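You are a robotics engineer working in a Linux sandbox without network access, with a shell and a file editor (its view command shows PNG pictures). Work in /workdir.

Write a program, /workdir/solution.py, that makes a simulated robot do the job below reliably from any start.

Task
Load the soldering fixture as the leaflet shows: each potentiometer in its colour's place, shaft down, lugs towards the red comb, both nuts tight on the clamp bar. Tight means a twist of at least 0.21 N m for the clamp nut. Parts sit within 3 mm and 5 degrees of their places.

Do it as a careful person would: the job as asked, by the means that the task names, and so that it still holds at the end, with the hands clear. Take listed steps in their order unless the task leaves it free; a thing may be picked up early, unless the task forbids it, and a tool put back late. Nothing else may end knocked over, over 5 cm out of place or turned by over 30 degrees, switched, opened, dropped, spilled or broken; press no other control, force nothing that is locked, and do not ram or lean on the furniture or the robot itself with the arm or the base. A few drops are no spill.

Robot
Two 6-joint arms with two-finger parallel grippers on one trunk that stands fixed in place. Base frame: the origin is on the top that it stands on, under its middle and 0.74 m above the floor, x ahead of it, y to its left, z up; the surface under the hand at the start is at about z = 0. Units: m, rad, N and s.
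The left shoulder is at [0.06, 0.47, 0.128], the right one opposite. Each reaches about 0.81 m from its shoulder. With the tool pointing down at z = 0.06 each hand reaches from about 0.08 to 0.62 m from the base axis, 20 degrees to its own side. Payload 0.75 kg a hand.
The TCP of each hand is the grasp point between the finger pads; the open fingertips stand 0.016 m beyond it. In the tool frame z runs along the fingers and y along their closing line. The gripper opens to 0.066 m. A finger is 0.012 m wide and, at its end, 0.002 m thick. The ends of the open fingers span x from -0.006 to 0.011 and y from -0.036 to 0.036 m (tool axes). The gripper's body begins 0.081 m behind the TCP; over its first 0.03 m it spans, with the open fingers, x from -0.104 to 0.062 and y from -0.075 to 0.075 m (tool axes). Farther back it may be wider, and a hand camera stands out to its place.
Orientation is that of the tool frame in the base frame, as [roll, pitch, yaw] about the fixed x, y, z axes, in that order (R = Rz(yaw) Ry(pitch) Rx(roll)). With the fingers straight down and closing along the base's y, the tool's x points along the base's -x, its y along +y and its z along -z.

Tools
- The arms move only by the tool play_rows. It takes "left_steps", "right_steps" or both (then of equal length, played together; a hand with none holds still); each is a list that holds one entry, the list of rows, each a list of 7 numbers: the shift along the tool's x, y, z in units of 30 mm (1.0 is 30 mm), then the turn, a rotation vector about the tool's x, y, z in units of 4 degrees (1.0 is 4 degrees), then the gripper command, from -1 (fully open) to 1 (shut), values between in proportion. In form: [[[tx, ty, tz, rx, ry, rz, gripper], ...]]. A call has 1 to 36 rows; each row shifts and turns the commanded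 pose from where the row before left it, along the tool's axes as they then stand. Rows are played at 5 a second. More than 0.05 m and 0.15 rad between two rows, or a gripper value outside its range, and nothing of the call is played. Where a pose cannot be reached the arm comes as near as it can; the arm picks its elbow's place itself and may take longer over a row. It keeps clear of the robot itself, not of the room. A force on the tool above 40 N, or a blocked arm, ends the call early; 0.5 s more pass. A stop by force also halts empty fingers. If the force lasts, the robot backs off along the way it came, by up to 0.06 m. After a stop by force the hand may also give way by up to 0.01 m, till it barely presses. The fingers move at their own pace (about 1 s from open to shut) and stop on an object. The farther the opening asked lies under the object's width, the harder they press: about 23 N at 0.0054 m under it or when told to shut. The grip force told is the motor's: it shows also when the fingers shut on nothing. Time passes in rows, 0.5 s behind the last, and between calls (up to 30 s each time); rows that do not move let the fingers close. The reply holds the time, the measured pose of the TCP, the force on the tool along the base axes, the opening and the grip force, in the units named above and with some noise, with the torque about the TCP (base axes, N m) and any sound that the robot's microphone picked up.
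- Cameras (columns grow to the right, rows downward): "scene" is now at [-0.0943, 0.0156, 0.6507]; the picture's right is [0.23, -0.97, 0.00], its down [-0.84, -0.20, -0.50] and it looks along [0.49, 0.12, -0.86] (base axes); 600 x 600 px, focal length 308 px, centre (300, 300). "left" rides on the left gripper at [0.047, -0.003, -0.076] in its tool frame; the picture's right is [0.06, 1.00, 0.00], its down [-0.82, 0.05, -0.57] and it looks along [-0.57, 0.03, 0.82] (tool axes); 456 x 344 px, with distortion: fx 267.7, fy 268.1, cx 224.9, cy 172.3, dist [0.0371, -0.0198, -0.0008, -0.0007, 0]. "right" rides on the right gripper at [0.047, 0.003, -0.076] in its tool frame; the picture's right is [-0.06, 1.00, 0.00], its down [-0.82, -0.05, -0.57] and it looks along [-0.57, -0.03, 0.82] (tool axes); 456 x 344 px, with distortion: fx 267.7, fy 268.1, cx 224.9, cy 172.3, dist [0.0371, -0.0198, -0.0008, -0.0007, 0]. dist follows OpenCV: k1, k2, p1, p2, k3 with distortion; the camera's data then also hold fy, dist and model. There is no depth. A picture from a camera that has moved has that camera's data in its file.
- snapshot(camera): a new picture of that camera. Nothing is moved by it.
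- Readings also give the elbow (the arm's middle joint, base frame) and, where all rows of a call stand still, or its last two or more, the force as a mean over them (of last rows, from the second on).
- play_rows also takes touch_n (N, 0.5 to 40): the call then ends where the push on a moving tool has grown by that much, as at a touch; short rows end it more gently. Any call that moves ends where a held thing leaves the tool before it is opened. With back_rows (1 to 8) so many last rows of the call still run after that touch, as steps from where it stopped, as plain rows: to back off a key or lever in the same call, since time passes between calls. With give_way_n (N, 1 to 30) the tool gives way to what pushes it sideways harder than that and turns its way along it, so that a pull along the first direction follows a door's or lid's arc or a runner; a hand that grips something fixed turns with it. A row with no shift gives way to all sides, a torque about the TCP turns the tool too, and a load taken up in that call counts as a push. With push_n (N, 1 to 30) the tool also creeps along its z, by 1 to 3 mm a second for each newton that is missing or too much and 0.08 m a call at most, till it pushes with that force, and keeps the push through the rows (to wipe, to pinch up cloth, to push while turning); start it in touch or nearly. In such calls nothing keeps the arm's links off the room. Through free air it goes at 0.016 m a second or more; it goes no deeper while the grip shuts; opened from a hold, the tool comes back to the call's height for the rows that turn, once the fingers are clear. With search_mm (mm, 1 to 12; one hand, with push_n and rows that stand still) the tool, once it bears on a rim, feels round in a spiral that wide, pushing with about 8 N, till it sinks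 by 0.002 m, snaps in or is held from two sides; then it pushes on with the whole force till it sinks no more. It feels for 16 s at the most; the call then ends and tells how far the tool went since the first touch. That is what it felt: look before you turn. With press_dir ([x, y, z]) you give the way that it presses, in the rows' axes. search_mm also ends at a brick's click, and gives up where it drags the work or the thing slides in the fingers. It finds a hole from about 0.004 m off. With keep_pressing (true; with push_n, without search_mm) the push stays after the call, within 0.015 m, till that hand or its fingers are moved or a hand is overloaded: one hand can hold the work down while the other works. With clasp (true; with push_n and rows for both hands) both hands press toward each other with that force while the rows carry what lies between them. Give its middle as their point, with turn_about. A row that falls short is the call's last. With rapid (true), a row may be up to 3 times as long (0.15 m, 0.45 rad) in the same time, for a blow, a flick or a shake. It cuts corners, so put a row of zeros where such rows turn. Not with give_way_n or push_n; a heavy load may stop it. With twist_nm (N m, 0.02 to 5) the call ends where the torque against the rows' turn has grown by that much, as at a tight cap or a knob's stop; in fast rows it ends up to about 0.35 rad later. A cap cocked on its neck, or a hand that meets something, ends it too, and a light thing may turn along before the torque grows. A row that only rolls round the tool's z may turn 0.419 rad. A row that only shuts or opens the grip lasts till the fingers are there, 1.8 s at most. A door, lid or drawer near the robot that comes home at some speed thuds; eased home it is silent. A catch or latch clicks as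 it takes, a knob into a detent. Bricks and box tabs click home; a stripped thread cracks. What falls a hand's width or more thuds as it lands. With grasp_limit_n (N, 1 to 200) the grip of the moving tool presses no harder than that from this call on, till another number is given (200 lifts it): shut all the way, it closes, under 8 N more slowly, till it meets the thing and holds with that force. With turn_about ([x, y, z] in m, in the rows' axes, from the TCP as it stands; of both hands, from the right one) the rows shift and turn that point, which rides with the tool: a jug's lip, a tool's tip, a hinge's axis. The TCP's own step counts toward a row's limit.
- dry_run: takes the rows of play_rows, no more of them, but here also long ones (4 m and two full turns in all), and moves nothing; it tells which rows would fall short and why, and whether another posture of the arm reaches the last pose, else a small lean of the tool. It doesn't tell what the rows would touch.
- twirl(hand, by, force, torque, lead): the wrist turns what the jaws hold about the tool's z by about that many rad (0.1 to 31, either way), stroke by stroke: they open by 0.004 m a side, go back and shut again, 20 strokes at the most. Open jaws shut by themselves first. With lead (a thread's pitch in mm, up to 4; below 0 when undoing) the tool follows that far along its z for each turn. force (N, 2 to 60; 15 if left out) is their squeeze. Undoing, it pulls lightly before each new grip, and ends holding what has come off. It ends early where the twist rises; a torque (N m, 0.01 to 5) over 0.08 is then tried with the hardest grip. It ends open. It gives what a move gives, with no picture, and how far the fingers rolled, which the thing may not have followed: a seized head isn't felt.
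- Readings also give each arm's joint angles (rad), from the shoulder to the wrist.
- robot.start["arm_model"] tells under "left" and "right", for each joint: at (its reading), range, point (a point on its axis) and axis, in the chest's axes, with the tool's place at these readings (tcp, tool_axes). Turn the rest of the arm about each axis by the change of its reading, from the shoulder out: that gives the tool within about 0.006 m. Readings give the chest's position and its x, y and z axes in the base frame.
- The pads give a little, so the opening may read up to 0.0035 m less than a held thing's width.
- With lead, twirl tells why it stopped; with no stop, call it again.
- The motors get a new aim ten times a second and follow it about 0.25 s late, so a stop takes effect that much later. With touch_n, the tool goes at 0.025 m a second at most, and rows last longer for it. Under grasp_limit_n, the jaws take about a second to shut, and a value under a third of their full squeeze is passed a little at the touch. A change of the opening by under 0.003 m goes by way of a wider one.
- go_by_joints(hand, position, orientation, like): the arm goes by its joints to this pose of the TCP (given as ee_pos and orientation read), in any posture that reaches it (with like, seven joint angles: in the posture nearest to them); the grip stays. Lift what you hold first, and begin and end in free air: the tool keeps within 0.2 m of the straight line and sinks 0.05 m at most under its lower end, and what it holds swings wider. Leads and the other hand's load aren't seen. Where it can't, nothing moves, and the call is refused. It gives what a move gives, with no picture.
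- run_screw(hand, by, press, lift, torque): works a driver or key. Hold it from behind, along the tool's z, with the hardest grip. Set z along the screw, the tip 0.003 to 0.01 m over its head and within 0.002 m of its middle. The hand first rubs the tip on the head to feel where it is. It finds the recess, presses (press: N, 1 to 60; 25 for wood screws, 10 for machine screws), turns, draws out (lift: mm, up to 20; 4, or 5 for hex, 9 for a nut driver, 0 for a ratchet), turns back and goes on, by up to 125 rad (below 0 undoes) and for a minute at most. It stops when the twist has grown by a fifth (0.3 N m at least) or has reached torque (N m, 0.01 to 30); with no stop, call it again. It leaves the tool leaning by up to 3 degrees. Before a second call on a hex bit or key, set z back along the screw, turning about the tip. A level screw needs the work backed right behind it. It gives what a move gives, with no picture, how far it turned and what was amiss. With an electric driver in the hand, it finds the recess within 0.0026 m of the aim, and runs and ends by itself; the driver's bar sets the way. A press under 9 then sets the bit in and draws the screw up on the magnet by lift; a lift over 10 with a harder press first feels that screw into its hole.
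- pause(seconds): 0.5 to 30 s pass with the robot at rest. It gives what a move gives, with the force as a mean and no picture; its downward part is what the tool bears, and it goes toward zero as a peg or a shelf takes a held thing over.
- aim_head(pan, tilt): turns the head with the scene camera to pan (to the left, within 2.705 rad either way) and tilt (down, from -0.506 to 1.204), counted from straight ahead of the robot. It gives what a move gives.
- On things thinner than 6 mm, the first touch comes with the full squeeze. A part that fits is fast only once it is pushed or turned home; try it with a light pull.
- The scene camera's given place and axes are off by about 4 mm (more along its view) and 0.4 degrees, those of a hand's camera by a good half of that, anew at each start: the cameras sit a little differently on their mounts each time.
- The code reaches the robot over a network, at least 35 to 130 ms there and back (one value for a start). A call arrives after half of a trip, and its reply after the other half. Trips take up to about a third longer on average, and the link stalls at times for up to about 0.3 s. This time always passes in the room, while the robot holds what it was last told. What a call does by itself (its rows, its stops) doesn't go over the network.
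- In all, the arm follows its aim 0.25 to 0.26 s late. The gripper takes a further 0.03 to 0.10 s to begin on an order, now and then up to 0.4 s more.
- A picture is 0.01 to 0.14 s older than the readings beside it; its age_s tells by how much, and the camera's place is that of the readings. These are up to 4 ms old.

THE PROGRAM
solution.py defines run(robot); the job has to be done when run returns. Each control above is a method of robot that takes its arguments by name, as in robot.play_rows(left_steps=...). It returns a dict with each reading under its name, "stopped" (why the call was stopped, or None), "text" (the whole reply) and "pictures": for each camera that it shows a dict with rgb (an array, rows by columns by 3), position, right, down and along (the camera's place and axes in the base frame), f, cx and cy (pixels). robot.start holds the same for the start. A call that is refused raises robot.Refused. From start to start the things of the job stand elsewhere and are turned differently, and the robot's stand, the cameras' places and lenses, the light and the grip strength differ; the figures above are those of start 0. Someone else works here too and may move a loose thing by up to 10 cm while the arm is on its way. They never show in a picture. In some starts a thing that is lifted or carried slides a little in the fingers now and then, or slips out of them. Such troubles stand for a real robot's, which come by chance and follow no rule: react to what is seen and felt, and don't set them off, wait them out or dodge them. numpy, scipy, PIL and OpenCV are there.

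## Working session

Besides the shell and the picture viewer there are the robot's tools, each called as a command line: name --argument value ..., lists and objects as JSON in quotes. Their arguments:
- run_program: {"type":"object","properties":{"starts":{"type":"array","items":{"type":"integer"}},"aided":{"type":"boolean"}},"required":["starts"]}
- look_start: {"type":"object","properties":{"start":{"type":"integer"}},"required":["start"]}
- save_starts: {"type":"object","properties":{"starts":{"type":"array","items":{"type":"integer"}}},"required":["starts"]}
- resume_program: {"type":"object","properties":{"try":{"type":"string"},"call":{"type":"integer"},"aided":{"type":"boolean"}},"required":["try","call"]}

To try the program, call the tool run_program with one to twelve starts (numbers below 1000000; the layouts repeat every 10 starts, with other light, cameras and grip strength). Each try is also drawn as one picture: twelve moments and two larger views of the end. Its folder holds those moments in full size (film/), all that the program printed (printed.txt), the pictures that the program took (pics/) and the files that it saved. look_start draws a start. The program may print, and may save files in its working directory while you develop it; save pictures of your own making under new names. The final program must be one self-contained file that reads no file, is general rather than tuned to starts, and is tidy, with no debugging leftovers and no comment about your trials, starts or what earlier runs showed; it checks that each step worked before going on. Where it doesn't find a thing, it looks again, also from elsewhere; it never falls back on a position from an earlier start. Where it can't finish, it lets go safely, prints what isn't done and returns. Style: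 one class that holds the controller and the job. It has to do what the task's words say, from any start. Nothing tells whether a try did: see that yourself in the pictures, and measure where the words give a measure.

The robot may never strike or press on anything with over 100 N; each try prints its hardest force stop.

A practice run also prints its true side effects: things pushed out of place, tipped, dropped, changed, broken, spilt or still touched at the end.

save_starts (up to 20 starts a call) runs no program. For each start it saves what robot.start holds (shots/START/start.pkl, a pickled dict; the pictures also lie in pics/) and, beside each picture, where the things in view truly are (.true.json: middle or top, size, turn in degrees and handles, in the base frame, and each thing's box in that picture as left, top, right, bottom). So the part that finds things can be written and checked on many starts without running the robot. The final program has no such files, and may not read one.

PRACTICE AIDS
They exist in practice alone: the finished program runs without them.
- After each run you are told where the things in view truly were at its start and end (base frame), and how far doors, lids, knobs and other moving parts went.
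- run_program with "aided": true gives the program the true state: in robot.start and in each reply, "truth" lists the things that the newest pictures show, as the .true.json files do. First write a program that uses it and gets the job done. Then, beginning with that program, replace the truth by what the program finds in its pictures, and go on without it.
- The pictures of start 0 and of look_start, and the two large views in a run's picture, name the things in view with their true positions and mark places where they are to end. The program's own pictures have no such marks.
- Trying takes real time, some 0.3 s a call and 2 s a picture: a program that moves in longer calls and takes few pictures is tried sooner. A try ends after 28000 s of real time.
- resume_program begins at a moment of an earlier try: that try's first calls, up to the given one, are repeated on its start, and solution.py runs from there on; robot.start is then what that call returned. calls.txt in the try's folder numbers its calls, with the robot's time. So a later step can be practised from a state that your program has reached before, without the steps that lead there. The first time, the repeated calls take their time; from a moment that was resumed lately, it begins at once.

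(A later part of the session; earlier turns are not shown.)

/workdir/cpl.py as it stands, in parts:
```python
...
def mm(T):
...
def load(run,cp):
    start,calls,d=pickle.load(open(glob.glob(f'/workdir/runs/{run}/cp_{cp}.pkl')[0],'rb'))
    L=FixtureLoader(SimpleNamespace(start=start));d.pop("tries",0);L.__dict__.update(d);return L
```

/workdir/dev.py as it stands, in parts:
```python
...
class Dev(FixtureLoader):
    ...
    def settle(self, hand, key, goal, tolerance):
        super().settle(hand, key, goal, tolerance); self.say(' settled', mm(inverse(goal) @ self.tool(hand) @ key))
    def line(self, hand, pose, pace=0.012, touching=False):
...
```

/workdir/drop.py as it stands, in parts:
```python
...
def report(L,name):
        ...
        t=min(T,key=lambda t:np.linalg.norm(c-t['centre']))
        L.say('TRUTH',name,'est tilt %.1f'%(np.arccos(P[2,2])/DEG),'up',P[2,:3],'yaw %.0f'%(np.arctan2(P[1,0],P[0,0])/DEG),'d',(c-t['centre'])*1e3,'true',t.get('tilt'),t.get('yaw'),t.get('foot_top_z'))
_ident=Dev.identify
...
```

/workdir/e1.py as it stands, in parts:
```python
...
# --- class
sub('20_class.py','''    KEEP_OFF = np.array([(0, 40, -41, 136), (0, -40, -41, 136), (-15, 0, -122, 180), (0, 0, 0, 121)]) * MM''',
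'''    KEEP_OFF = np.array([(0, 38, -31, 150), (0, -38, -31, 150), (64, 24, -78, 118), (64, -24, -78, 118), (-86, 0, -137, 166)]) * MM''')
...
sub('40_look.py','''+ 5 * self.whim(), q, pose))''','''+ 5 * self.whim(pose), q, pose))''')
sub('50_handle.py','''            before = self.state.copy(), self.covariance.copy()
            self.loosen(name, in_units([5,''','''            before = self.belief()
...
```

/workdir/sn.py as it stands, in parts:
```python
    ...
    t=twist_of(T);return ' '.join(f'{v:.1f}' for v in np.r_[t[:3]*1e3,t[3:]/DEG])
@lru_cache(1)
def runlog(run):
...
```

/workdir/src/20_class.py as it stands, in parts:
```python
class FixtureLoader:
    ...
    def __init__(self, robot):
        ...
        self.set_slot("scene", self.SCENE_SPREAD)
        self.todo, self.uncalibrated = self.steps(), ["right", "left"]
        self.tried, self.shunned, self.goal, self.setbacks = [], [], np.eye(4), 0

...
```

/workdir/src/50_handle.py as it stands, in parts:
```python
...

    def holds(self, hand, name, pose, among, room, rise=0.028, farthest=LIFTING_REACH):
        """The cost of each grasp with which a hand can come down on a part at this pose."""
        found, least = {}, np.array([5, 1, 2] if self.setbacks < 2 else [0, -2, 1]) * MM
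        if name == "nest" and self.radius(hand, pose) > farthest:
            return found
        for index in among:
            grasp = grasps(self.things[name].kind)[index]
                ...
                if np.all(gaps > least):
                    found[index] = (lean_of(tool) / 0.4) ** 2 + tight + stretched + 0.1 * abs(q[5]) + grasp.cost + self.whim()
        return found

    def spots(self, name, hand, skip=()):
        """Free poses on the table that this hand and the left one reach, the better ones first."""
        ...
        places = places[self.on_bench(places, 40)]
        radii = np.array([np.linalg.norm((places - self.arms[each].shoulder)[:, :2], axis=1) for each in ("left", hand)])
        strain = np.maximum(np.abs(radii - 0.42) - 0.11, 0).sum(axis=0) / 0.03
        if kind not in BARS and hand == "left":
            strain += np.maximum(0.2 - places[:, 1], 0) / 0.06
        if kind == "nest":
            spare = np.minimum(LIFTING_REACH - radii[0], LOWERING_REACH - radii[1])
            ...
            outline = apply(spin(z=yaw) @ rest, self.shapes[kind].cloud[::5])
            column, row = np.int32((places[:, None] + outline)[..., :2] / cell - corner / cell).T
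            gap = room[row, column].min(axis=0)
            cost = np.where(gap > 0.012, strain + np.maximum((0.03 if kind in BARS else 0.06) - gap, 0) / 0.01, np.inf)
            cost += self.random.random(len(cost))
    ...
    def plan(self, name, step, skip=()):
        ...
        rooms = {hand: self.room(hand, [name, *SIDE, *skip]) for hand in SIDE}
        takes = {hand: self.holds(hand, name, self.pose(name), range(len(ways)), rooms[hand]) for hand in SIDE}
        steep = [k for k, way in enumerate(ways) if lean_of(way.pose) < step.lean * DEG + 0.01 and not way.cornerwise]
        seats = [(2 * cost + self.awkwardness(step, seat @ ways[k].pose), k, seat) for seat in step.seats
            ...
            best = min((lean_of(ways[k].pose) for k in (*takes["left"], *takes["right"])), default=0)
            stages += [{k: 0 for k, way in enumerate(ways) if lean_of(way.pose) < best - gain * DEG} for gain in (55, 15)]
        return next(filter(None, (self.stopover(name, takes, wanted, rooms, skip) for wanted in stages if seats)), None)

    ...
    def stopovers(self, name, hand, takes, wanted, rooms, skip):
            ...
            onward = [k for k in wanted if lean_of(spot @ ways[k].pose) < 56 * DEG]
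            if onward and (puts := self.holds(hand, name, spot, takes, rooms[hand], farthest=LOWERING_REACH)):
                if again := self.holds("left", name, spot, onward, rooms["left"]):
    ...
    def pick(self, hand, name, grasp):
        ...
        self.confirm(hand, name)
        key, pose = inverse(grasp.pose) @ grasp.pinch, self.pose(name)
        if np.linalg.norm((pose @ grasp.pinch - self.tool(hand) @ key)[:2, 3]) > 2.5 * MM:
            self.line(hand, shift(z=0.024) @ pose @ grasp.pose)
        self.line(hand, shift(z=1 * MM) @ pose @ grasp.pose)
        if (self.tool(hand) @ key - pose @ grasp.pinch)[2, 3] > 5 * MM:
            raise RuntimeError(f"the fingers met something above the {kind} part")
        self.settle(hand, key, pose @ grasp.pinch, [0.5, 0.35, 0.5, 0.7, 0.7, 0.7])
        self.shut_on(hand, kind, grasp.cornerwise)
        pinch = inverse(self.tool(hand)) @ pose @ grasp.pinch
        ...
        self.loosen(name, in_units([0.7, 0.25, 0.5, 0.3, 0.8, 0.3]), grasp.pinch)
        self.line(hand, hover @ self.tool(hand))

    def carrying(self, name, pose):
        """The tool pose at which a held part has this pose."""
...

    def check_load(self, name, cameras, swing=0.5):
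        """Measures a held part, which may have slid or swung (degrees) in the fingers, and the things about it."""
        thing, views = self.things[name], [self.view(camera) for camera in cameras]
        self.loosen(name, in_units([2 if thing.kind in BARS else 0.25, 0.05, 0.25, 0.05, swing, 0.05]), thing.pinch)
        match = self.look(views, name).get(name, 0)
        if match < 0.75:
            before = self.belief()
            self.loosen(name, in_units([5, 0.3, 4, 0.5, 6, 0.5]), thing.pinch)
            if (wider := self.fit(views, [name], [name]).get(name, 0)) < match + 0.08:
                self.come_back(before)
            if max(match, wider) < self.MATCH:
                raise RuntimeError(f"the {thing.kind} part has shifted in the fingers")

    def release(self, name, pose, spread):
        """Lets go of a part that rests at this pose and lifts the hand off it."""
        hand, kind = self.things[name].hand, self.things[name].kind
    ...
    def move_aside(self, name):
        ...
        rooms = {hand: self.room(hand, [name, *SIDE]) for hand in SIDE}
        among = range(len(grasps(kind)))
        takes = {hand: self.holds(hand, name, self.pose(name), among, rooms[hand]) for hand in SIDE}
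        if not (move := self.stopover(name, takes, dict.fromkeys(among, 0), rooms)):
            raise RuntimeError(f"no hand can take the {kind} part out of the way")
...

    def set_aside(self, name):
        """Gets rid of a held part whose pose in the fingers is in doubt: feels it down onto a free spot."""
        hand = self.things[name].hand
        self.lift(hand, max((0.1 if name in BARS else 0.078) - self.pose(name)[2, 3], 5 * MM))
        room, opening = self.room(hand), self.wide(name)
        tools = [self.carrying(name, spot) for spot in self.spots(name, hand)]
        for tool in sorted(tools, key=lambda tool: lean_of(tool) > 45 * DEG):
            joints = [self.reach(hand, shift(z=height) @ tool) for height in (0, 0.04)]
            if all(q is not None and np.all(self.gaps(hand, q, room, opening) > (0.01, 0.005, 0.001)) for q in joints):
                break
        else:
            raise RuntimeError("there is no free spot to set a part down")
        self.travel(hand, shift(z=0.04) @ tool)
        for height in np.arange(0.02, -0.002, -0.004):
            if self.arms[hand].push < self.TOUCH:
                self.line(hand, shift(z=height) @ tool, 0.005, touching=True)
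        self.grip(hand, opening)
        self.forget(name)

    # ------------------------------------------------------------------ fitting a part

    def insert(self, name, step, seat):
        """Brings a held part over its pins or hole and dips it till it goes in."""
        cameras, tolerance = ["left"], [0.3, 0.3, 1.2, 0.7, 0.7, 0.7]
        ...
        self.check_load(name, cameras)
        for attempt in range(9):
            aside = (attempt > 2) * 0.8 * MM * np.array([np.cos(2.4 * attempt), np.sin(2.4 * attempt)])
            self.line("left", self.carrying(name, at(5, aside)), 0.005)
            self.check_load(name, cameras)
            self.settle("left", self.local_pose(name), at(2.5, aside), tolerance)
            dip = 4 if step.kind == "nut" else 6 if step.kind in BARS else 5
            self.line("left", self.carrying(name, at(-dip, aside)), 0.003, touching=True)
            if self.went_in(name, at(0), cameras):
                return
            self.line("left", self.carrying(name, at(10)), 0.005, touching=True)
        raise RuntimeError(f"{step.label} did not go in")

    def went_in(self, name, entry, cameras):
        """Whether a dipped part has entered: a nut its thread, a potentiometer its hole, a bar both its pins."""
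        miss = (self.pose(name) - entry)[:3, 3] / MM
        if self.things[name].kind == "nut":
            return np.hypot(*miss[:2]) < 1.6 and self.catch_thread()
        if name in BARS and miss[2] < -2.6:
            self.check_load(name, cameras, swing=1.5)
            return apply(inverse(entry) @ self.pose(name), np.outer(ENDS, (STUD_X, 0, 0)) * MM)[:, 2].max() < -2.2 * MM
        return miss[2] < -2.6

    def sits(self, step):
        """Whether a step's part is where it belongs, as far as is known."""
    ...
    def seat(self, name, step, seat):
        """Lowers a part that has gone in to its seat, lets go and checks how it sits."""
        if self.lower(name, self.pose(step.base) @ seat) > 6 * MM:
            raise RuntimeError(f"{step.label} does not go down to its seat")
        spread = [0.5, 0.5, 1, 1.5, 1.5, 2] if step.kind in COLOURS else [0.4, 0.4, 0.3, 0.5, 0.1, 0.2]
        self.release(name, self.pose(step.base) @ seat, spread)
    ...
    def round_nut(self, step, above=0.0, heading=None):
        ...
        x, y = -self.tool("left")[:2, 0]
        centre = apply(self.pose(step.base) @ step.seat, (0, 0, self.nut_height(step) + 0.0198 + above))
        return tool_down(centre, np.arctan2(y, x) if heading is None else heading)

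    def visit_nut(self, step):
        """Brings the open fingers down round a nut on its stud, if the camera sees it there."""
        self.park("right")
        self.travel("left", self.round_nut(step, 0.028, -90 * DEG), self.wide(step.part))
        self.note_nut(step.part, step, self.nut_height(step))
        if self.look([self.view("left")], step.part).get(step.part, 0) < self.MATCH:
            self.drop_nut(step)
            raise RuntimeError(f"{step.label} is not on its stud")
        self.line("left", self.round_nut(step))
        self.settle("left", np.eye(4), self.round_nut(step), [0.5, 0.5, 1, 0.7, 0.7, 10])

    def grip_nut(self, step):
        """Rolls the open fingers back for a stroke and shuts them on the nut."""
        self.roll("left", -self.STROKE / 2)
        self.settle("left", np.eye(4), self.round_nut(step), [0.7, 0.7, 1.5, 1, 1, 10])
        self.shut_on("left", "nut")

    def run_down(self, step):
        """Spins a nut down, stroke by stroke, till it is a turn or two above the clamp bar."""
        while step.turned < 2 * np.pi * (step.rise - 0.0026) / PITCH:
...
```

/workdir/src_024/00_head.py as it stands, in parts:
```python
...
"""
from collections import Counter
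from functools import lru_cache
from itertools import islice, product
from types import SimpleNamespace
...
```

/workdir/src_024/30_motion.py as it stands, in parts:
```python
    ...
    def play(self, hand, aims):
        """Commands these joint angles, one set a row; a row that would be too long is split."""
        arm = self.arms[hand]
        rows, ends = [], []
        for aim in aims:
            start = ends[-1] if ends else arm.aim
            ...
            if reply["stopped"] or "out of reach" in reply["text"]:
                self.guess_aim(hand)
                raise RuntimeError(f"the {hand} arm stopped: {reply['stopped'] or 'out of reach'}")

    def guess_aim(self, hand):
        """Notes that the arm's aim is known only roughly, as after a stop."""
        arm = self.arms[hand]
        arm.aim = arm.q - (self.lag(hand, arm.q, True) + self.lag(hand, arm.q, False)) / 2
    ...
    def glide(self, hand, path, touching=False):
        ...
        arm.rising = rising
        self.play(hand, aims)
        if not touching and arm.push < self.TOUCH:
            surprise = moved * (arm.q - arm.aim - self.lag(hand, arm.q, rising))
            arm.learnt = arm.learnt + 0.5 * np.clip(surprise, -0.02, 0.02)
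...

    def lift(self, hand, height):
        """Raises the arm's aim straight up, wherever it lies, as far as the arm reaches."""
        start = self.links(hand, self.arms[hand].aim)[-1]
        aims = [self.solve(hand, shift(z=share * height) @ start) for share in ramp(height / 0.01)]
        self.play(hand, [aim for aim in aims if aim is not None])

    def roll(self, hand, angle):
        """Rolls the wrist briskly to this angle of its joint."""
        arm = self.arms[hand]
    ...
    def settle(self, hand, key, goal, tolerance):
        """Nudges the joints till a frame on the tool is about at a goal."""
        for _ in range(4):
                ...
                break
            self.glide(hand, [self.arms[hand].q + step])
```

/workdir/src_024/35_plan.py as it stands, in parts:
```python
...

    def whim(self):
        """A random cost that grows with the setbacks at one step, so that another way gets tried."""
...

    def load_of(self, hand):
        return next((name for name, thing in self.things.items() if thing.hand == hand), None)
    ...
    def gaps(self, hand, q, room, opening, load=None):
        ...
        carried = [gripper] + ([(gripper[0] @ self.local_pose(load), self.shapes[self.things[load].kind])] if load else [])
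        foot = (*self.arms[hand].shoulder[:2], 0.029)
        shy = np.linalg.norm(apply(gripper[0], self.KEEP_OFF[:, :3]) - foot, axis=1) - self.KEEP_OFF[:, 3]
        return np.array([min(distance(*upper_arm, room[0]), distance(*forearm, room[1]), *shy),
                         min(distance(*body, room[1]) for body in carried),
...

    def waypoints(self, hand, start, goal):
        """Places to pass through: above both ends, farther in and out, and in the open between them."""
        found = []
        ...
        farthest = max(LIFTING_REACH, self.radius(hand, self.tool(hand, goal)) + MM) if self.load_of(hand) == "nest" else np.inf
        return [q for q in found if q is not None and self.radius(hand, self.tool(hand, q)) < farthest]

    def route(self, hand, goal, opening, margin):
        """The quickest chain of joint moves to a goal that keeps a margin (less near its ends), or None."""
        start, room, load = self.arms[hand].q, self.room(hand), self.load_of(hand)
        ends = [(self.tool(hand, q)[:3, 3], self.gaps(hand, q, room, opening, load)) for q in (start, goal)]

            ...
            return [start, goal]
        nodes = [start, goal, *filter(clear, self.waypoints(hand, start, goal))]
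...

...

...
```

```bash
cd /workdir && cat > e2.py <<'EOF'
from ed import sub, cut
sub('00_head.py','from collections import Counter\n','from collections import Counter, defaultdict\nfrom contextlib import suppress\n')
sub('00_head.py','import islice, product','import islice, product, takewhile')
sub('20_class.py','self.tried, self.shunned, self.goal, self.setbacks = [], [], np.eye(4), 0','self.tried, self.setbacks, self.goal = [], [], np.eye(4)')
# --- motion
sub('30_motion.py','''        """Commands these joint angles, one set a row; a row that would be too long is split."""
        arm = self.arms[hand]
        rows, ends = [], []
''','''        """Commands these joint angles, one set a row; a row that would be too long is split. False if rows fell short."""
        arm = self.arms[hand]
        rows, ends, whole = [], [], True
''')
sub('30_motion.py','''                self.guess_aim(hand)
                raise RuntimeError(f"the {hand} arm stopped: {reply['stopped'] or 'out of reach'}")
''','''                self.guess_aim(hand)
                whole = False
            if reply["stopped"]:
                raise RuntimeError(f"the {hand} arm stopped: {reply['stopped']}")
        return whole
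''')
sub('30_motion.py','''        self.play(hand, aims)
        if not touching and arm.push < self.TOUCH:
''','''        whole = self.play(hand, aims)
        if not touching and np.linalg.norm((self.tool(hand) - self.tool(hand, q))[:3, 3]) > 0.022:
            raise RuntimeError(f"the {hand} hand did not get where it was sent")
        if whole and not touching and arm.push < self.TOUCH:
''')
cut('30_motion.py','    def lift(','    def roll(','''    def lift(self, hand, height):
        """Raises the arm's aim straight up, wherever it lies, as far as the arm reaches and its links stay clear."""
        arm, room = self.arms[hand], self.room(hand)
        start, least = self.links(hand, arm.aim)[-1], min(self.gaps(hand, arm.aim, room, arm.opening)[0], 6 * MM) - 2 * MM
        aims = (self.solve(hand, shift(z=share * height) @ start) for share in ramp(height / 0.01))
        self.play(hand, takewhile(lambda aim: aim is not None and self.gaps(hand, aim, room, arm.opening)[0] > least, aims))

''')
sub('30_motion.py','''        """Nudges the joints till a frame on the tool is about at a goal."""''','''        """Nudges the joints till a frame on the tool is about at a goal. Returns how far off it stays."""''')
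sub('30_motion.py','''            self.glide(hand, [self.arms[hand].q + step])
''','''            self.glide(hand, [self.arms[hand].q + step])
        return np.linalg.norm((self.tool(hand) @ key - goal)[:3, 3])
''')
# --- plan
cut('35_plan.py','    def whim(','    def load_of(','''    def whim(self, pose):
        """A cost for tool poses like those of this step's setbacks, and a random one, so that another way gets tried."""
        alike = sum(np.linalg.norm((pose - other)[:2, 3]) < 0.04 and np.sum(pose[:3, :3] * other[:3, :3]) > 2.87
                    for other in self.setbacks)
        return 2 * alike + self.random.random() * min(len(self.setbacks), 4)

''')
sub('35_plan.py','''        foot = (*self.arms[hand].shoulder[:2], 0.029)
        shy = np.linalg.norm(apply(gripper[0], self.KEEP_OFF[:, :3]) - foot, axis=1) - self.KEEP_OFF[:, 3]
''','''        foot, spread = (*self.arms[hand].shoulder[:2], 0.022), (opening - 0.04) / 2
        shy = np.linalg.norm(apply(gripper[0], self.KEEP_OFF[:, :3]) - foot, axis=1) - self.KEEP_OFF[:, 3] - max(spread, 0)
''')
sub('35_plan.py','''    def waypoints(self, hand, start, goal):
        """Places to pass through: above both ends, farther in and out, and in the open between them."""''',
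'''    def waypoints(self, hand, start, goal, scatter):
        """Places to pass through: above both ends, farther in and out, in the open between them, and scattered about these."""''')
sub('35_plan.py','''        return [q for q in found if q is not None and self.radius(hand, self.tool(hand, q)) < farthest]

    def route(self, hand, goal, opening, margin):
        """The quickest chain of joint moves to a goal that keeps a margin (less near its ends), or None."""
        start, room, load = self.arms[hand].q, self.room(hand), self.load_of(hand)
''','''        found = [q for q in found if q is not None]
        if scatter:
            found += [np.clip(q + scatter * self.random.normal(size=6), *self.POSTURES.T) for q in found + [start, goal] * 8]
        return [q for q in found if self.radius(hand, self.tool(hand, q)) < farthest]

    def route(self, hand, goal, margin, scatter):
        """The quickest chain of joint moves to a goal that keeps a margin (less near its ends), or None."""
        start, opening, room, load = self.arms[hand].q, self.arms[hand].opening, self.room(hand), self.load_of(hand)
''')
sub('35_plan.py','self.waypoints(hand, start, goal))]','self.waypoints(hand, start, goal, scatter))]')
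cut('35_plan.py','    def travel(','    def park(','''    def travel(self, hand, pose, opening=None):
        """Brings the tool to a pose by a clear way; an empty hand narrows on the way, or widens at its end."""
        arm, self.goal = self.arms[hand], pose
        if not arm.aim_known:
            self.regain_aim(hand)
        goal = self.joints_for(hand, pose)
        chains = (self.route(hand, goal, margin * MM, scatter) for margin, scatter in ((18, 0), (9, 0.06), (4, 0.1), (4, 0.2)))
        if goal is None or not (chain := next(filter(None, chains), None)):
            raise RuntimeError(f"the {hand} arm has no clear way")
        if opening and opening < arm.opening:
            arm.grip = 1 - 2 * opening / FULL_OPENING
        care = 1.6 if self.load_of(hand) == "nest" else 1
        self.glide(hand, [a + (b - a) * share for a, b in zip(chain, chain[1:])
                          for share in ramp(max(care * self.rows_between(hand, a, b), 1.1))])
        if opening and abs(arm.opening - opening) > 1.5 * MM:
            self.grip(hand, opening)

''')
# --- handle
sub('50_handle.py','''room, rise=0.028, farthest=LIFTING_REACH):''','''room, rise=0.028):''')
sub('50_handle.py','''if self.setbacks < 2 else [0, -2, 1]) * MM
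        if name == "nest" and self.radius(hand, pose) > farthest:
            return found
''','''if len(self.setbacks) < 2 else [0, -2, 1]) * MM
''')
sub('50_handle.py','grasp.cost + self.whim()','grasp.cost + self.whim(tool)')
cut('50_handle.py','    def spots(','        radii = np.array(','''    def pull(self, hand, name, room):
        """The shortest free way over the table that brings a part to where this arm can lift it, or None."""
        pose, body = self.pose(name), self.shapes[self.things[name].kind]
        if name != "nest" or self.radius(hand, pose) < LIFTING_REACH:
            return np.zeros(3)
        least = min(distance(pose, body, room[1]) - MM, 0.012)
        for length, angle in product(np.arange(0.02, 0.21, 0.02), np.arange(0, 360, 15) * DEG):
            way = length * np.array([np.cos(angle), np.sin(angle), 0])
            if self.radius(hand, shift(*way) @ pose) < LIFTING_REACH - 0.01 and all(
                    distance(shift(*share * way) @ pose, body, room[1]) > least for share in np.arange(1, 0, -0.008 / length)):
                return way
        return None

    def takes(self, name, rooms):
        """For each hand the cost of each grasp that takes a part up; none for a hand that has farther to pull it."""
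        among = range(len(grasps(self.things[name].kind)))
        found = {hand: self.holds(hand, name, self.pose(name), among, rooms[hand]) for hand in SIDE}
        ways = {hand: self.pull(hand, name, rooms[hand]) for hand in SIDE if found[hand]}
        lengths = {hand: np.linalg.norm(way) for hand, way in ways.items() if way is not None}
        return {hand: found[hand] if lengths.get(hand) == min(lengths.values(), default=0) else {} for hand in SIDE}

    def elbow_room(self, skip, height):
        """A function that tells how far points on the table are from all that stands higher than this."""
        cell, corner, free = 4 * MM, np.array([-0.3, -0.6]), np.ones((320, 300), np.uint8)
        fixed = [(self.pose("plate"), each) for each in (self.WALLS_BULK, self.CLUTTER_BULK)]
        for pose, body in self.bodies([*SIDE, *skip]) + fixed:
            for corners in (apply(pose, box(*spans.T)) for spans in body.boxes):
                if corners[:, 2].min() < 0.05 and corners[:, 2].max() > height:
                    cv2.fillConvexPoly(free, cv2.convexHull(np.int32((corners[:, :2] - corner) / cell)), 0)
        gaps = cv2.distanceTransform(free, cv2.DIST_L2, 5).T * cell
        return lambda points: gaps[tuple(np.int32((points[..., :2] - corner) / cell).T)].T

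    def spots(self, name, hand, skip=()):
        """Free poses on the table that this hand and the left one reach, the better ones first."""
        kind, room = self.things[name].kind, self.elbow_room([name, *skip], 0)
        places = np.array([(x, y, 0) for x, y in product(np.arange(0.05, 0.55, 0.012), np.arange(-0.25, 0.5, 0.012))])
        places = places[self.on_bench(places, 40)]
''')
sub('50_handle.py','''        if kind not in BARS and hand == "left":
            strain += np.maximum(0.2 - places[:, 1], 0) / 0.06
''','''        if kind not in BARS:
            strain += np.maximum(0.15 - self.elbow_room([name], 0.07)(places), 0) / 0.03
            strain += (hand == "left") * np.maximum(0.2 - places[:, 1], 0) / 0.06
''')
sub('50_handle.py','''            column, row = np.int32((places[:, None] + outline)[..., :2] / cell - corner / cell).T
            gap = room[row, column].min(axis=0)
''','''            gap = room(places[:, None] + outline).min(axis=1)
''')
sub('50_handle.py','''        takes = {hand: self.holds(hand, name, self.pose(name), range(len(ways)), rooms[hand]) for hand in SIDE}
        steep''','''        takes = self.takes(name, rooms)
        steep''')
sub('50_handle.py','''for gain in (55, 15)]
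''','''for gain in (55, 15, -180)]
''')
sub('50_handle.py','takes, rooms[hand], farthest=LOWERING_REACH))','takes, rooms[hand]))')
sub('50_handle.py','''        among = range(len(grasps(kind)))
        takes = {hand: self.holds(hand, name, self.pose(name), among, rooms[hand]) for hand in SIDE}
        if not (move := self.stopover(name, takes, dict.fromkeys(among, 0), rooms)):''','''        if not (move := self.stopover(name, self.takes(name, rooms), dict.fromkeys(range(len(grasps(kind))), 0), rooms)):''')
sub('50_handle.py','''        key, pose = inverse(grasp.pose) @ grasp.pinch, self.pose(name)
''','''        key, pose = inverse(grasp.pose) @ grasp.pinch, self.pose(name)
        if (way := self.pull(hand, name, self.room(hand, [name]))) is None:
            raise RuntimeError(f"the {kind} part lies too far out")
''')
sub('50_handle.py','''        self.settle(hand, key, pose @ grasp.pinch, [0.5, 0.35, 0.5, 0.7, 0.7, 0.7])
''','''        if self.settle(hand, key, pose @ grasp.pinch, [0.5, 0.35, 0.5, 0.7, 0.7, 0.7]) > 4.5 * MM:
            raise RuntimeError(f"the fingers did not get round the {kind} part")
''')
sub('50_handle.py','''        self.line(hand, hover @ self.tool(hand))

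    def carrying''','''        if way.any():
            self.line(hand, shift(*way) @ self.tool(hand), 0.006, touching=True)
        self.line(hand, hover @ self.tool(hand))

    def carrying''')
cut('50_handle.py','    def check_load(','    def release(','''    def check_load(self, name, cameras, swing=0.5):
        """Measures a held part, which may have slid or swung (degrees) in the fingers, and the things about it."""
        thing, views, held = self.things[name], [self.view(camera) for camera in cameras], self.local_pose(name)
        self.loosen(name, in_units([2 if thing.kind in BARS else 0.25, 0.05, 0.25, 0.05, swing, 0.05]), thing.pinch)
        match = self.look(views, name).get(name, 0)
        change = twist_of(inverse(held @ thing.pinch) @ self.local_pose(name) @ thing.pinch) / in_units([1.2] * 3 + [2.5] * 3)
        if match < 0.75 or (thing.kind in COLOURS and np.abs(change).max() > 1):
            before = self.belief()
            self.loosen(name, in_units([5, 0.3, 4, 0.5, 6, 0.5]), thing.pinch)
            if (wider := self.fit(views, [name], [name]).get(name, 0)) < match + (0.08 if match < 0.75 else -0.02):
                self.come_back(before)
            if max(match, wider) < self.MATCH:
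                raise RuntimeError(f"the {thing.kind} part has shifted in the fingers")

''')
cut('50_handle.py','    def set_aside(','    # ------------------------------------------------------------------ fitting','''    def set_aside(self, name):
        """Gets rid of a held part whose pose in the fingers is in doubt: feels it down onto a free spot, else where it is."""
        hand, kind = self.things[name].hand, self.things[name].kind
        self.lift(hand, max((0.1 if name in BARS else 0.078) - self.pose(name)[2, 3], 5 * MM))
        room, opening = self.room(hand), self.wide(name)

        def clear(tool):
            joints = [self.reach(hand, shift(z=height) @ tool) for height in (0, 0.03)]
            return all(q is not None and np.all(self.gaps(hand, q, room, opening) > (0.01, 0.005, 0.001)) for q in joints)

        tools = sorted((self.carrying(name, spot) for spot in self.spots(name, hand)), key=lambda tool: lean_of(tool) > 45 * DEG)
        for tool in islice(filter(clear, tools), 3):
            with suppress(RuntimeError):
                self.travel(hand, shift(z=0.03) @ tool)
                break
        start = self.tool(hand)
        for depth in np.arange(0.004, self.lowest(kind, self.pose(name)) + 0.004, 0.004):
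            if self.arms[hand].push < self.TOUCH:
                self.line(hand, shift(z=-depth) @ start, 0.005, touching=True)
        self.grip(hand, opening)
        self.forget(name)

''')
sub('50_handle.py','''        """Brings a held part over its pins or hole and dips it till it goes in."""''','''        """Brings a held part over its pins or hole, dips it till it goes in and, but for a nut, lowers it to its seat."""''')
cut('50_handle.py','        for attempt in range(9):','    def sits(','''        for attempt in range(9):
            aside = attempt // 3 * 0.8 * MM * np.array([np.cos(2.4 * attempt), np.sin(2.4 * attempt)])
            self.line("left", self.carrying(name, at(5, aside)), 0.005)
            self.check_load(name, cameras, swing=2.5 if attempt else 0.5)
            self.settle("left", self.local_pose(name), at(2.5, aside), tolerance)
            dip = 4 if step.kind == "nut" else 6 if step.kind in BARS else 5
            self.line("left", self.carrying(name, at(-dip, aside)), 0.003, touching=True)
            if self.went_in(name, at(0), cameras) and (step.kind == "nut" or self.lower(name, self.pose(step.base) @ seat) < 6 * MM):
                return
            self.line("left", self.carrying(name, at(10)), 0.005, touching=True)
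        raise RuntimeError(f"{step.label} did not go in")

    def went_in(self, name, entry, cameras):
        """Whether a dipped part has entered: a nut its thread, a potentiometer its hole, a bar both its pins."""
        miss = (self.pose(name) - entry)[:3, 3] / MM
        if self.things[name].kind == "nut":
            return np.hypot(*miss[:2]) < 1.6 and self.catch_thread()
        if name in BARS and miss[2] < -2.6:
            self.check_load(name, cameras, swing=1.5)
            return apply(inverse(entry) @ self.pose(name), np.outer(ENDS, (STUD_X, 0, 0)) * MM)[:, 2].max() < -2.2 * MM
        return miss[2] < -2.6 and self.arms["left"].push < 1.2 * self.TOUCH

''')
sub('50_handle.py','''        """Lowers a part that has gone in to its seat, lets go and checks how it sits."""
        if self.lower(name, self.pose(step.base) @ seat) > 6 * MM:
            raise RuntimeError(f"{step.label} does not go down to its seat")
''','''        """Lets go of a part on its seat and checks how it sits."""
''')
sub('50_handle.py','self.nut_height(step) + 0.0198 + above','self.nut_height(step) + 0.021 + above')
cut('50_handle.py','    def visit_nut(','    def run_down(','''    def visit_nut(self, step):
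        """Brings the open fingers over a nut on its stud and checks that the camera sees it there."""
        self.park("right")
        self.travel("left", self.round_nut(step, 0.028, -90 * DEG), self.wide(step.part))
        self.note_nut(step.part, step, self.nut_height(step))
        if self.look([self.view("left")], step.part).get(step.part, 0) < self.MATCH:
            self.drop_nut(step)
            raise RuntimeError(f"{step.label} is not on its stud")

    def grip_nut(self, step):
        """Rolls the open fingers back for a stroke, well above the clamp bar, and shuts them on the nut."""
        self.line("left", self.round_nut(step, 0.006))
        self.roll("left", -self.STROKE / 2)
        self.line("left", self.round_nut(step, 0.001), 0.005)
        if self.settle("left", np.eye(4), self.round_nut(step), [0.7, 0.7, 1.2, 1, 1, 10]) > 4 * MM:
            raise RuntimeError(f"the fingers did not get round {step.label}")
        self.shut_on("left", "nut")

''')
# --- job
sub('60_job.py','troubles, upset = Counter(), False','troubles, upset = defaultdict(list), False')
sub('60_job.py','self.setbacks < 10','len(self.setbacks) < 10')
sub('60_job.py','troubles[sum(step.done for step in self.todo)] += 1','troubles[sum(step.done for step in self.todo)].append(self.goal)')
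sub('./dev.py','''    def route(self, hand, goal, opening, margin):
        t = time.time(); r = super().route(hand, goal, opening, margin)''','''    def route(self, hand, goal, margin, scatter):
        t = time.time(); r = super().route(hand, goal, margin, scatter)''')
sub('./dev.py','''        super().settle(hand, key, goal, tolerance); self.say(' settled', mm(inverse(goal) @ self.tool(hand) @ key))''','''        r = super().settle(hand, key, goal, tolerance); self.say(' settled', mm(inverse(goal) @ self.tool(hand) @ key)); return r''')
sub('./cpl.py','d.pop("tries",0);','d.pop("tries",0);d.__setitem__("setbacks",[]) if isinstance(d["setbacks"],int) else 0;')
EOF
python e2.py && python build.py dev.py full.py && cat shots/0/pics/*scene.true.json | head -c 100; python - <<'EOF'
import json,glob
for s in range(10):
    d=json.load(open(glob.glob(f'/workdir/shots/{s}/pics/*scene.true.json')[0]))
    print(s,' '.join(f"{t['name'][0]}{t['name'].split()[-1][0]}({t['centre'][0]*1e3:.0f},{t['centre'][1]*1e3:.0f},{t['yaw']:.0f}{','+str(t['tilt']) if t['tilt'] else ''})" for t in d['things'] if 'thumb' not in t['name'] and 'spacer' not in t['name']))
EOF
```

```text
{"time_s": 0.0, "things": [{"name": "nest bar", "centre": [0.205, -0.105, 0.013], "size": [0.306, 0.0 nb(205,-105,-4) cb(225,-197,13) lc(294,-278,-177) gp(141,342,21) gp(395,313,61) bp(352,523,94) gp(389,175,38) bp(440,332,-13) bp(343,280,44) gp(247,542,86) bp(157,233,-151) cn(138,82,68) cn(377,122,94)
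1 nb(224,-45,4) cb(252,-110,0) lc(315,-159,-4) gp(193,241,-79) gp(412,235,-93) bp(292,531,51) gp(197,316,99) bp(348,576,-82) bp(154,377,43) gp(199,165,-40) bp(377,332,-28) cn(375,18,-26) cn(364,128,135)
2 nb(404,-125,0) cb(349,-182,-5) lc(340,-265,169) gp(335,329,-86) gp(198,544,-38) bp(440,184,149) gp(451,461,59) bp(162,268,48) bp(92,336,16) gp(190,143,-56) bp(430,312,55) cn(327,-67,-106) cn(395,19,-21)
3 nb(194,-91,-179) cb(132,-176,-3) lc(291,-245,3) gp(552,407,24) gp(308,350,99,5) bp(129,78,-98) gp(357,516,78) bp(381,218,-108) bp(280,299,-148) gp(342,291,-17) bp(133,307,105) cn(419,290,19) cn(399,-55,60)
4 nb(339,-120,2) cb(272,-66,2) lc(306,-244,12) gp(344,346,-176,180) gp(191,301,46) bp(255,105,8) gp(439,493,122) bp(323,327,-72) bp(445,282,-66) gp(432,229,-100) bp(472,125,-5) cn(423,97,33) cn(170,200,-111)
5 nb(321,-101,-3) cb(330,-146,-180) lc(360,-234,24) gp(179,236,-158) gp(341,518,-62) bp(448,172,20) gp(349,308,143) bp(173,300,-22) bp(476,366,170) gp(387,34,-58) bp(399,113,-57) cn(168,129,-9) cn(471,62,-13) pr(338,405,-90) fl(626,146,-91) db(358,-365,0)
6 nb(308,-72,7) cb(323,-139,2) lc(287,-215,-1) gp(451,310,15) gp(97,157,153) bp(167,332,-28) gp(441,19,0) bp(504,413,-91) bp(396,321,41) gp(447,199,35) bp(242,496,176) cn(433,94,-96) cn(198,160,136) pr(338,405,-90) fl(598,134,-87) db(358,-365,0)
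7 nb(306,-49,-6) cb(360,-114,-2) lc(367,-156,1) gp(437,322,146) gp(193,469,-24) bp(492,278,9) gp(227,565,143) bp(462,448,77) bp(470,191,-147) gp(166,330,102) bp(507,511,135) cn(150,171,57) cn(365,-223,153)
8 nb(263,-116,-1) cb(293,-173,4) lc(341,-227,-178) gp(100,209,-79) gp(316,497,124) bp(416,293,110) gp(428,186,-167) bp(175,152,-172) bp(435,429,26) gp(367,313,-60) bp(414,38,-50) cn(156,296,12) cn(159,1,83)
9 nb(259,-85,-12) cb(244,-180,-8) lc(285,-262,-2) gp(254,522,112) gp(556,381,-153) bp(417,258,-105) gp(400,188,15) bp(310,472,-8) bp(164,118,121) gp(409,496,20) bp(461,257,-18) cn(455,322,-88) cn(472,104,-176)
```

```bash
cd /workdir && cat > mock.py <<'EOF'
"""Kinematic stand-in for planning tests."""
import json,glob,time,os,io,contextlib,copy
exec(open('/workdir/sn.py').read().split('@lru_cache(1)')[0])
class Stub:
    class Refused(Exception): pass
    def __init__(s,start): s.start=start
class Mock(FixtureLoader):
    def play(s,hand,aims):
        arm=s.arms[hand];aims=list(aims)
        if aims: arm.aim=aims[-1];arm.q=arm.aim+s.lag(hand,arm.aim,arm.rising)
        if arm.grip<0.99: arm.opening=(1-arm.grip)/2*FULL_OPENING
        return True
    def glide(s,hand,path,touching=False):
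        arm=s.arms[hand];arm.q=path[-1];arm.aim=arm.q-s.lag(hand,arm.q,arm.rising);s.play(hand,[])
    def grip(s,hand,opening):
        s.arms[hand].grip=1-2*opening/FULL_OPENING;s.play(hand,[])
    def settle(s,hand,key,goal,tol):
        q=s.joints_for(hand,goal@inverse(key))
        if q is not None: s.arms[hand].q=q
        return 0
    def view(s,c): return None
    def keep(s,v): pass
    def look(s,views,name=None): return {n:1 for n in s.things}
    def check_load(s,*a,**k): pass
    def spot_pots(s,v): pass
    def identify(s,views,name):
        s.put(name,s.things[name].kind,s.true[name],[0]*6);s.things[name].examined=True;return True
    def shut_on(s,hand,kind,c=False): s.arms[hand].opening=WIDTH[kind]*MM;s.arms[hand].grip=1
    def release(s,name,pose,spread):
        if s.things[name].kind in COLOURS and -0.6<pose[2,2]<-0.2:
            c=apply(pose,BODY);r=spin(z=np.arctan2(pose[1,0],pose[0,0]))@spin(x=-np.pi/2)@shift(*-BODY);pose2=shift(*c[:2],-s.lowest('green',r))@r
        else: pose2=pose
        s.true[name]=pose2;s.moves.append((name,s.things[name].hand[0],(pose2[:2,3]*1e3).round().astype(int).tolist(),round(np.degrees(np.arccos(np.clip(pose2[2,2],-1,1))))));super().release(name,pose,spread)
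    def catch_thread(s): return True
    def run_down(s,step): s.note_nut(step.part,step,0.002);s.lift('left',0.028)
    def tighten(s,step): s.visit_nut(step)
    def survey(s):
        for n,p in s.true.items():
            if n not in s.things: s.add(n,p)
    def add(s,n,p):
        k=n.split()[0];s.true[n]=p
        s.put(n,k,shift(*apply(p,BODY)[:2]) if k in COLOURS else p,[0]*6)
    def recover(s):
        for h in SIDE: s.free_hand(h)
        s.park_both();s.survey()
    def find_fixture(s): pass
KIND={'nest bar':'nest','clamp bar':'clamp','lead comb':'comb','green potentiometer':'green','blue potentiometer':'blue','clamp nut':'nut'}
@lru_cache
def base(lay):
    run=f'025_start{20+(lay or 10)}';cps=sorted(int(f.split('cp_')[1][:-4]) for f in glob.glob(f'/workdir/runs/{run}/cp_*.pkl'))
    for c in cps:
        start,calls,d=pickle.load(open(f'/workdir/runs/{run}/cp_{c}.pkl','rb'))
        if not d['uncalibrated']: break
    return Mock(Stub(start)),pickle.dumps(d)
def world(lay,seed=0):
    L,b=base(lay);L.__dict__.update(pickle.loads(b));L.setbacks=[];L.goal=np.eye(4);L.true={};L.moves=[];L.todo=L.steps();L.random=np.random.default_rng(seed)
    for n in L.named(*WIDTH): L.forget(n)
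    for a in L.arms.values(): a.push=0;a.aim_known=True
    for i,t in enumerate(json.load(open(glob.glob(f'/workdir/shots/{lay}/pics/*scene.true.json')[0]))['things']):
        if k:=KIND.get(t['name']):
            p=frame((*t['centre'][:2],0),(0,0,t['yaw']*DEG))
            if k in COLOURS:
                p=p@spin(y=np.pi*(t['tilt']>90))@shift(y=0.006);p=shift(z=-L.lowest(k,p)+max(t['foot_top_z'][0],0))@p
            L.add(k if k in BARS else f'{k} {i+50}',p)
    L.park_both()
    return L
def skip_to(L,index,keep=None):
    for step in L.todo[:index]:
        n=next(n for n in L.loose(step.kind) if n!=keep);step.part,step.seat,step.done=n,step.seats[0],True
        L.put(n,step.kind,L.pose(step.base)@step.seat,[0]*6);L.things[n].seated=L.things[n].examined=True;L.true[n]=L.pose(n)
def job(L,count):
    for step in L.todo[count:]: step.done=True
    L.todo=L.todo[:count];out=io.StringIO()
    inspect=L.inspect;L.inspect=lambda *k:[]
    try:
        with contextlib.redirect_stdout(out): L.work()
    finally: del L.inspect
    return not L.open_step(),[l[9:60] for l in out.getvalue().splitlines()]
EOF
cat > mc.py <<'EOF'
exec(open('/workdir/mock.py').read())
def case(seed,kinds):
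    rng=np.random.default_rng(seed);lay=seed%10;L=world(lay,seed)
    name=str(rng.choice(L.loose(*kinds)));kind=L.things[name].kind
    idx=[i for i,s in enumerate(L.todo) if s.kind==kind];index=idx[-1] if rng.random()<.5 else int(rng.choice(idx))
    skip_to(L,index,name)
    for _ in range(200):
        a=rng.uniform(0,6.283);d=rng.uniform(.04,.1);p0=L.true[name]
        if kind in COLOURS:
            r=[np.eye(4),spin(x=np.pi),spin(y=np.pi/2),spin(y=-np.pi/2),spin(x=-np.pi/2),spin(x=50*DEG)][rng.choice(6,p=[.25,.35,.1,.1,.1,.1])]
            p=spin(z=rng.uniform(0,6.283))@r@shift(*-BODY);p=shift(*apply(p0,BODY)[:2]+d*np.array([np.cos(a),np.sin(a)]),-L.lowest(kind,p))@p
        else: p=shift(d*np.cos(a),d*np.sin(a))@p0@spin(z=rng.uniform(-.5,.5))
        if L.on_bench(p[:3,3],10) and distance(p,L.shapes[kind],L.room('left',[name,'right'])[1])>.004: break
    else: return None
    L.add(name,p);L.choose_first=name
    return L,name,index,p
def trial(seed,kinds):
    t=time.time();c=case(seed,kinds)
    if not c: return
    L,name,index,p=c;kind=L.things[name].kind
    L.choose=lambda k:name
    try: ok,tr=job(L,index+1)
    finally: del L.choose
    c=apply(p,BODY) if kind in COLOURS else p[:3,3]
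    print(seed,'OK ' if ok else 'BAD',name,(c[:2]*1e3).round(),'tilt',round(np.degrees(np.arccos(np.clip(p[2,2],-1,1)))),'moves',len(L.moves),f'{time.time()-t:.0f}s',dict(Counter(tr)) or '',L.moves if len(L.moves)>4 else '',flush=True)
if __name__=='__main__':
    for seed in eval(sys.argv[2]): trial(seed,sys.argv[1].split(','))
EOF
(timeout 500 python mc.py green,blue "range(0,400,2)" > mc_a.txt 2>&1 &) ; timeout 500 python mc.py green,blue "range(1,400,2)" > mc_b.txt 2>&1; cat mc_a.txt mc_b.txt | wc -l; cat mc_a.txt mc_b.txt | grep -E "BAD|\{|Error|\[\(" | cut -c1-250
```

```text
79
16 BAD blue 57 [561. 447.] tilt 90 moves 0 19s {'no hand can bring the blue potentiometer for place ': 10} 
32 BAD blue 60 [504. 299.] tilt 90 moves 0 81s {'no hand can bring the blue potentiometer for place ': 2, 'the left arm has no clear way': 8} 
38 BAD green 54 [340. 527.] tilt 90 moves 0 41s {'no hand can bring the green potentiometer for place': 10} 
48 BAD green 54 [230. 487.] tilt 90 moves 0 62s {'no hand can bring the green potentiometer for place': 10} 
50 BAD green 59 [308. 572.] tilt 180 moves 0 44s {'no hand can bring the green potentiometer for place': 10} 
9 BAD green 56 [485. 185.] tilt 180 moves 0 86s {'the left arm has no clear way': 10} 
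15 BAD blue 60 [392.  57.] tilt 180 moves 0 50s {'no hand can bring the blue potentiometer for place ': 10} 
49 BAD green 53 [188. 568.] tilt 90 moves 0 53s {'no hand can bring the green potentiometer for place': 10} 
51 OK  green 56 [189. 368.] tilt 90 moves 2 18s {'no hand can bring the green potentiometer for place': 2} 
63 OK  green 56 [313. 560.] tilt 180 moves 6 30s  [('blue 58', 'l', [134, 170], 0), ('green 56', 'l', [446, 482], 180), ('green 56', 'l', [446, 482], 180), ('green 56', 'l', [446, 470], 180), ('green 56', 'l', [24, 158], 90), ('green 56', 'l', [296, 
79 BAD green 53 [187. 528.] tilt 0 moves 0 53s {'no hand can bring the green potentiometer for place': 10} 
```

```bash
cd /workdir && cat > mcd.py <<'EOF'
exec(open('/workdir/mc.py').read().split("if __name__")[0])
def why(L,name,hand='left'):
    kind=L.things[name].kind;room=L.room(hand,[name,*SIDE]);C=Counter();best=[]
    named={n:merged([(L.pose(n),L.UNKNOWN_POT_BULK if n in L.unexamined() else L.shapes[L.things[n].kind])]) for n in L.things if n!=name}
    named['wall']=room[0];named['clutter']=merged([(L.pose('plate'),L.CLUTTER_BULK)]);named['robot']=merged(L.bodies([*SIDE,*L.things]))
    for g in grasps(kind):
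        tool=L.pose(name)@g.pose
        if lean_of(tool)>56*DEG or abs(tool[2,1])>.6: continue
        q=L.reach(hand,tool);a=L.reach(hand,shift(z=.028)@tool)
        if q is None or a is None: C['reach']+=1;continue
        gp=np.minimum(L.gaps(hand,q,room,L.wide(name)),L.gaps(hand,a,room,L.wide(name)))
        if gp[2]<.001: C['floor']+=1
        elif gp[1]<-.002:
            b=L.arm_bodies(hand,q,L.wide(name))[2];n=min(named,key=lambda n:distance(*b,named[n]));C['hand-'+n]+=1
        elif gp[0]<0:
            u,f,_=L.arm_bodies(hand,q);C['upper' if distance(*u,room[0])<0 else 'fore' if distance(*f,room[1])<0 else 'shy']+=1
        else: C['ok']+=1
        best.append(((gp-(0,-.002,.001)).min(),gp*1e3,round(lean_of(tool)/DEG)))
    print(dict(C),[b[1:] for b in sorted(best,key=lambda b:-b[0])[:2]])
def draw(L,name,label=''):
    c=L.pose(name)[:2,3];im=np.full((300,300,3),255,np.uint8);P=lambda p:np.int32((150-(p[:,:2]-c)[:,::-1]*1000))
    for pose,body in L.bodies([*SIDE])+[(L.pose('plate'),L.WALLS_BULK),(L.pose('plate'),L.CLUTTER_BULK)]:
        for b in body.boxes: cv2.polylines(im,[cv2.convexHull(P(apply(pose,box(*b.T))))],True,(200,0,0) if np.allclose(pose,L.pose(name)) else (0,0,0))
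    cv2.putText(im,label,(3,14),0,.5,(0,0,255),1);return im
if __name__=='__main__':
    ims=[]
    for seed in eval(sys.argv[2]):
        L,name,index,p=case(seed,sys.argv[1].split(','));L.identify([],name);L.things[name].examined=True
        print(seed,name,mm(p),end=' ');why(L,name);ims.append(draw(L,name,str(seed)))
    sheet(ims,5)
EOF
python mcd.py green,blue "[16,32,38,48,50,9,15,49,79,63]"
```

```text
16 blue 57 534.8 443.3 8.0 -6.1 89.8 6.1 {'reach': 7, 'hand-clutter': 1} [(array([30.  , -3.79,  6.  ]), 0)]
32 blue 60 510.1 324.0 8.0 -15.2 -119.6 119.6 {'floor': 16, 'hand-blue 55': 5, 'ok': 14, 'hand-leaflet': 37} [(array([27.28, -1.14,  3.17]), 30), (array([27.97, -1.29,  4.  ]), 20)]
38 green 54 327.9 504.2 8.0 -89.9 -53.2 -89.9 {'hand-wall': 6, 'floor': 2} [(array([10.71, -6.77,  6.  ]), 0), (array([  5.71, -49.19,   6.  ]), 0)]
48 green 54 212.7 506.3 8.0 38.5 83.9 -38.5 {'floor': 2, 'hand-rack': 4, 'shy': 2} [(array([-2.37,  3.33,  6.  ]), 0), (array([14.05, -5.77,  2.48]), 40)]
50 green 59 308.3 571.6 32.0 120.7 133.5 0.0 {'reach': 27, 'floor': 25, 'hand-wall': 14} [(array([-39.58, -48.57,  -1.52]), 40), (array([-38.24, -48.57,   2.48]), 40)]
9 green 56 485.0 184.7 32.0 108.2 -143.8 -0.0 {'floor': 27, 'ok': 13, 'reach': 24, 'hand-green 54': 2} [(array([30.  , 23.71,  6.  ]), 0), (array([30.  ,  4.74,  6.  ]), 0)]
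15 blue 60 392.2 56.7 32.0 179.5 -13.6 -0.0 {'floor': 29, 'hand-plate': 16, 'reach': 21} [(array([30.  , -2.34,  6.  ]), 0), (array([30.  , -2.34,  6.  ]), 0)]
49 green 53 162.3 566.2 8.0 -3.8 89.9 3.8 {'floor': 2, 'hand-wall': 3, 'reach': 3} [(array([-33.76, -46.85,   6.  ]), 0), (array([-32.46, -47.27,   6.  ]), 0)]
79 green 53 186.6 528.5 0.0 -0.0 -0.0 -136.3 {'reach': 20, 'hand-robot': 21, 'hand-wall': 74, 'hand-rack': 5, 'floor': 2, 'shy': 24} [(array([12.51, -3.61, 22.48]), 40), (array([ 7.87, -4.07, 23.17]), 30)]
63 green 56 312.6 559.6 32.0 179.9 -6.0 -0.0 {'floor': 44, 'hand-wall': 17, 'ok': 3, 'hand-rack': 2} [(array([30.  , 10.25,  3.17]), 30), (array([30.  ,  2.53,  2.48]), 40)]Traceback (most recent call last):
  File "/workdir/mcd.py", line 30, in <module>
    sheet(ims,5)
    ^^^^^
NameError: name 'sheet' is not defined. Did you mean: 'shift'?
```

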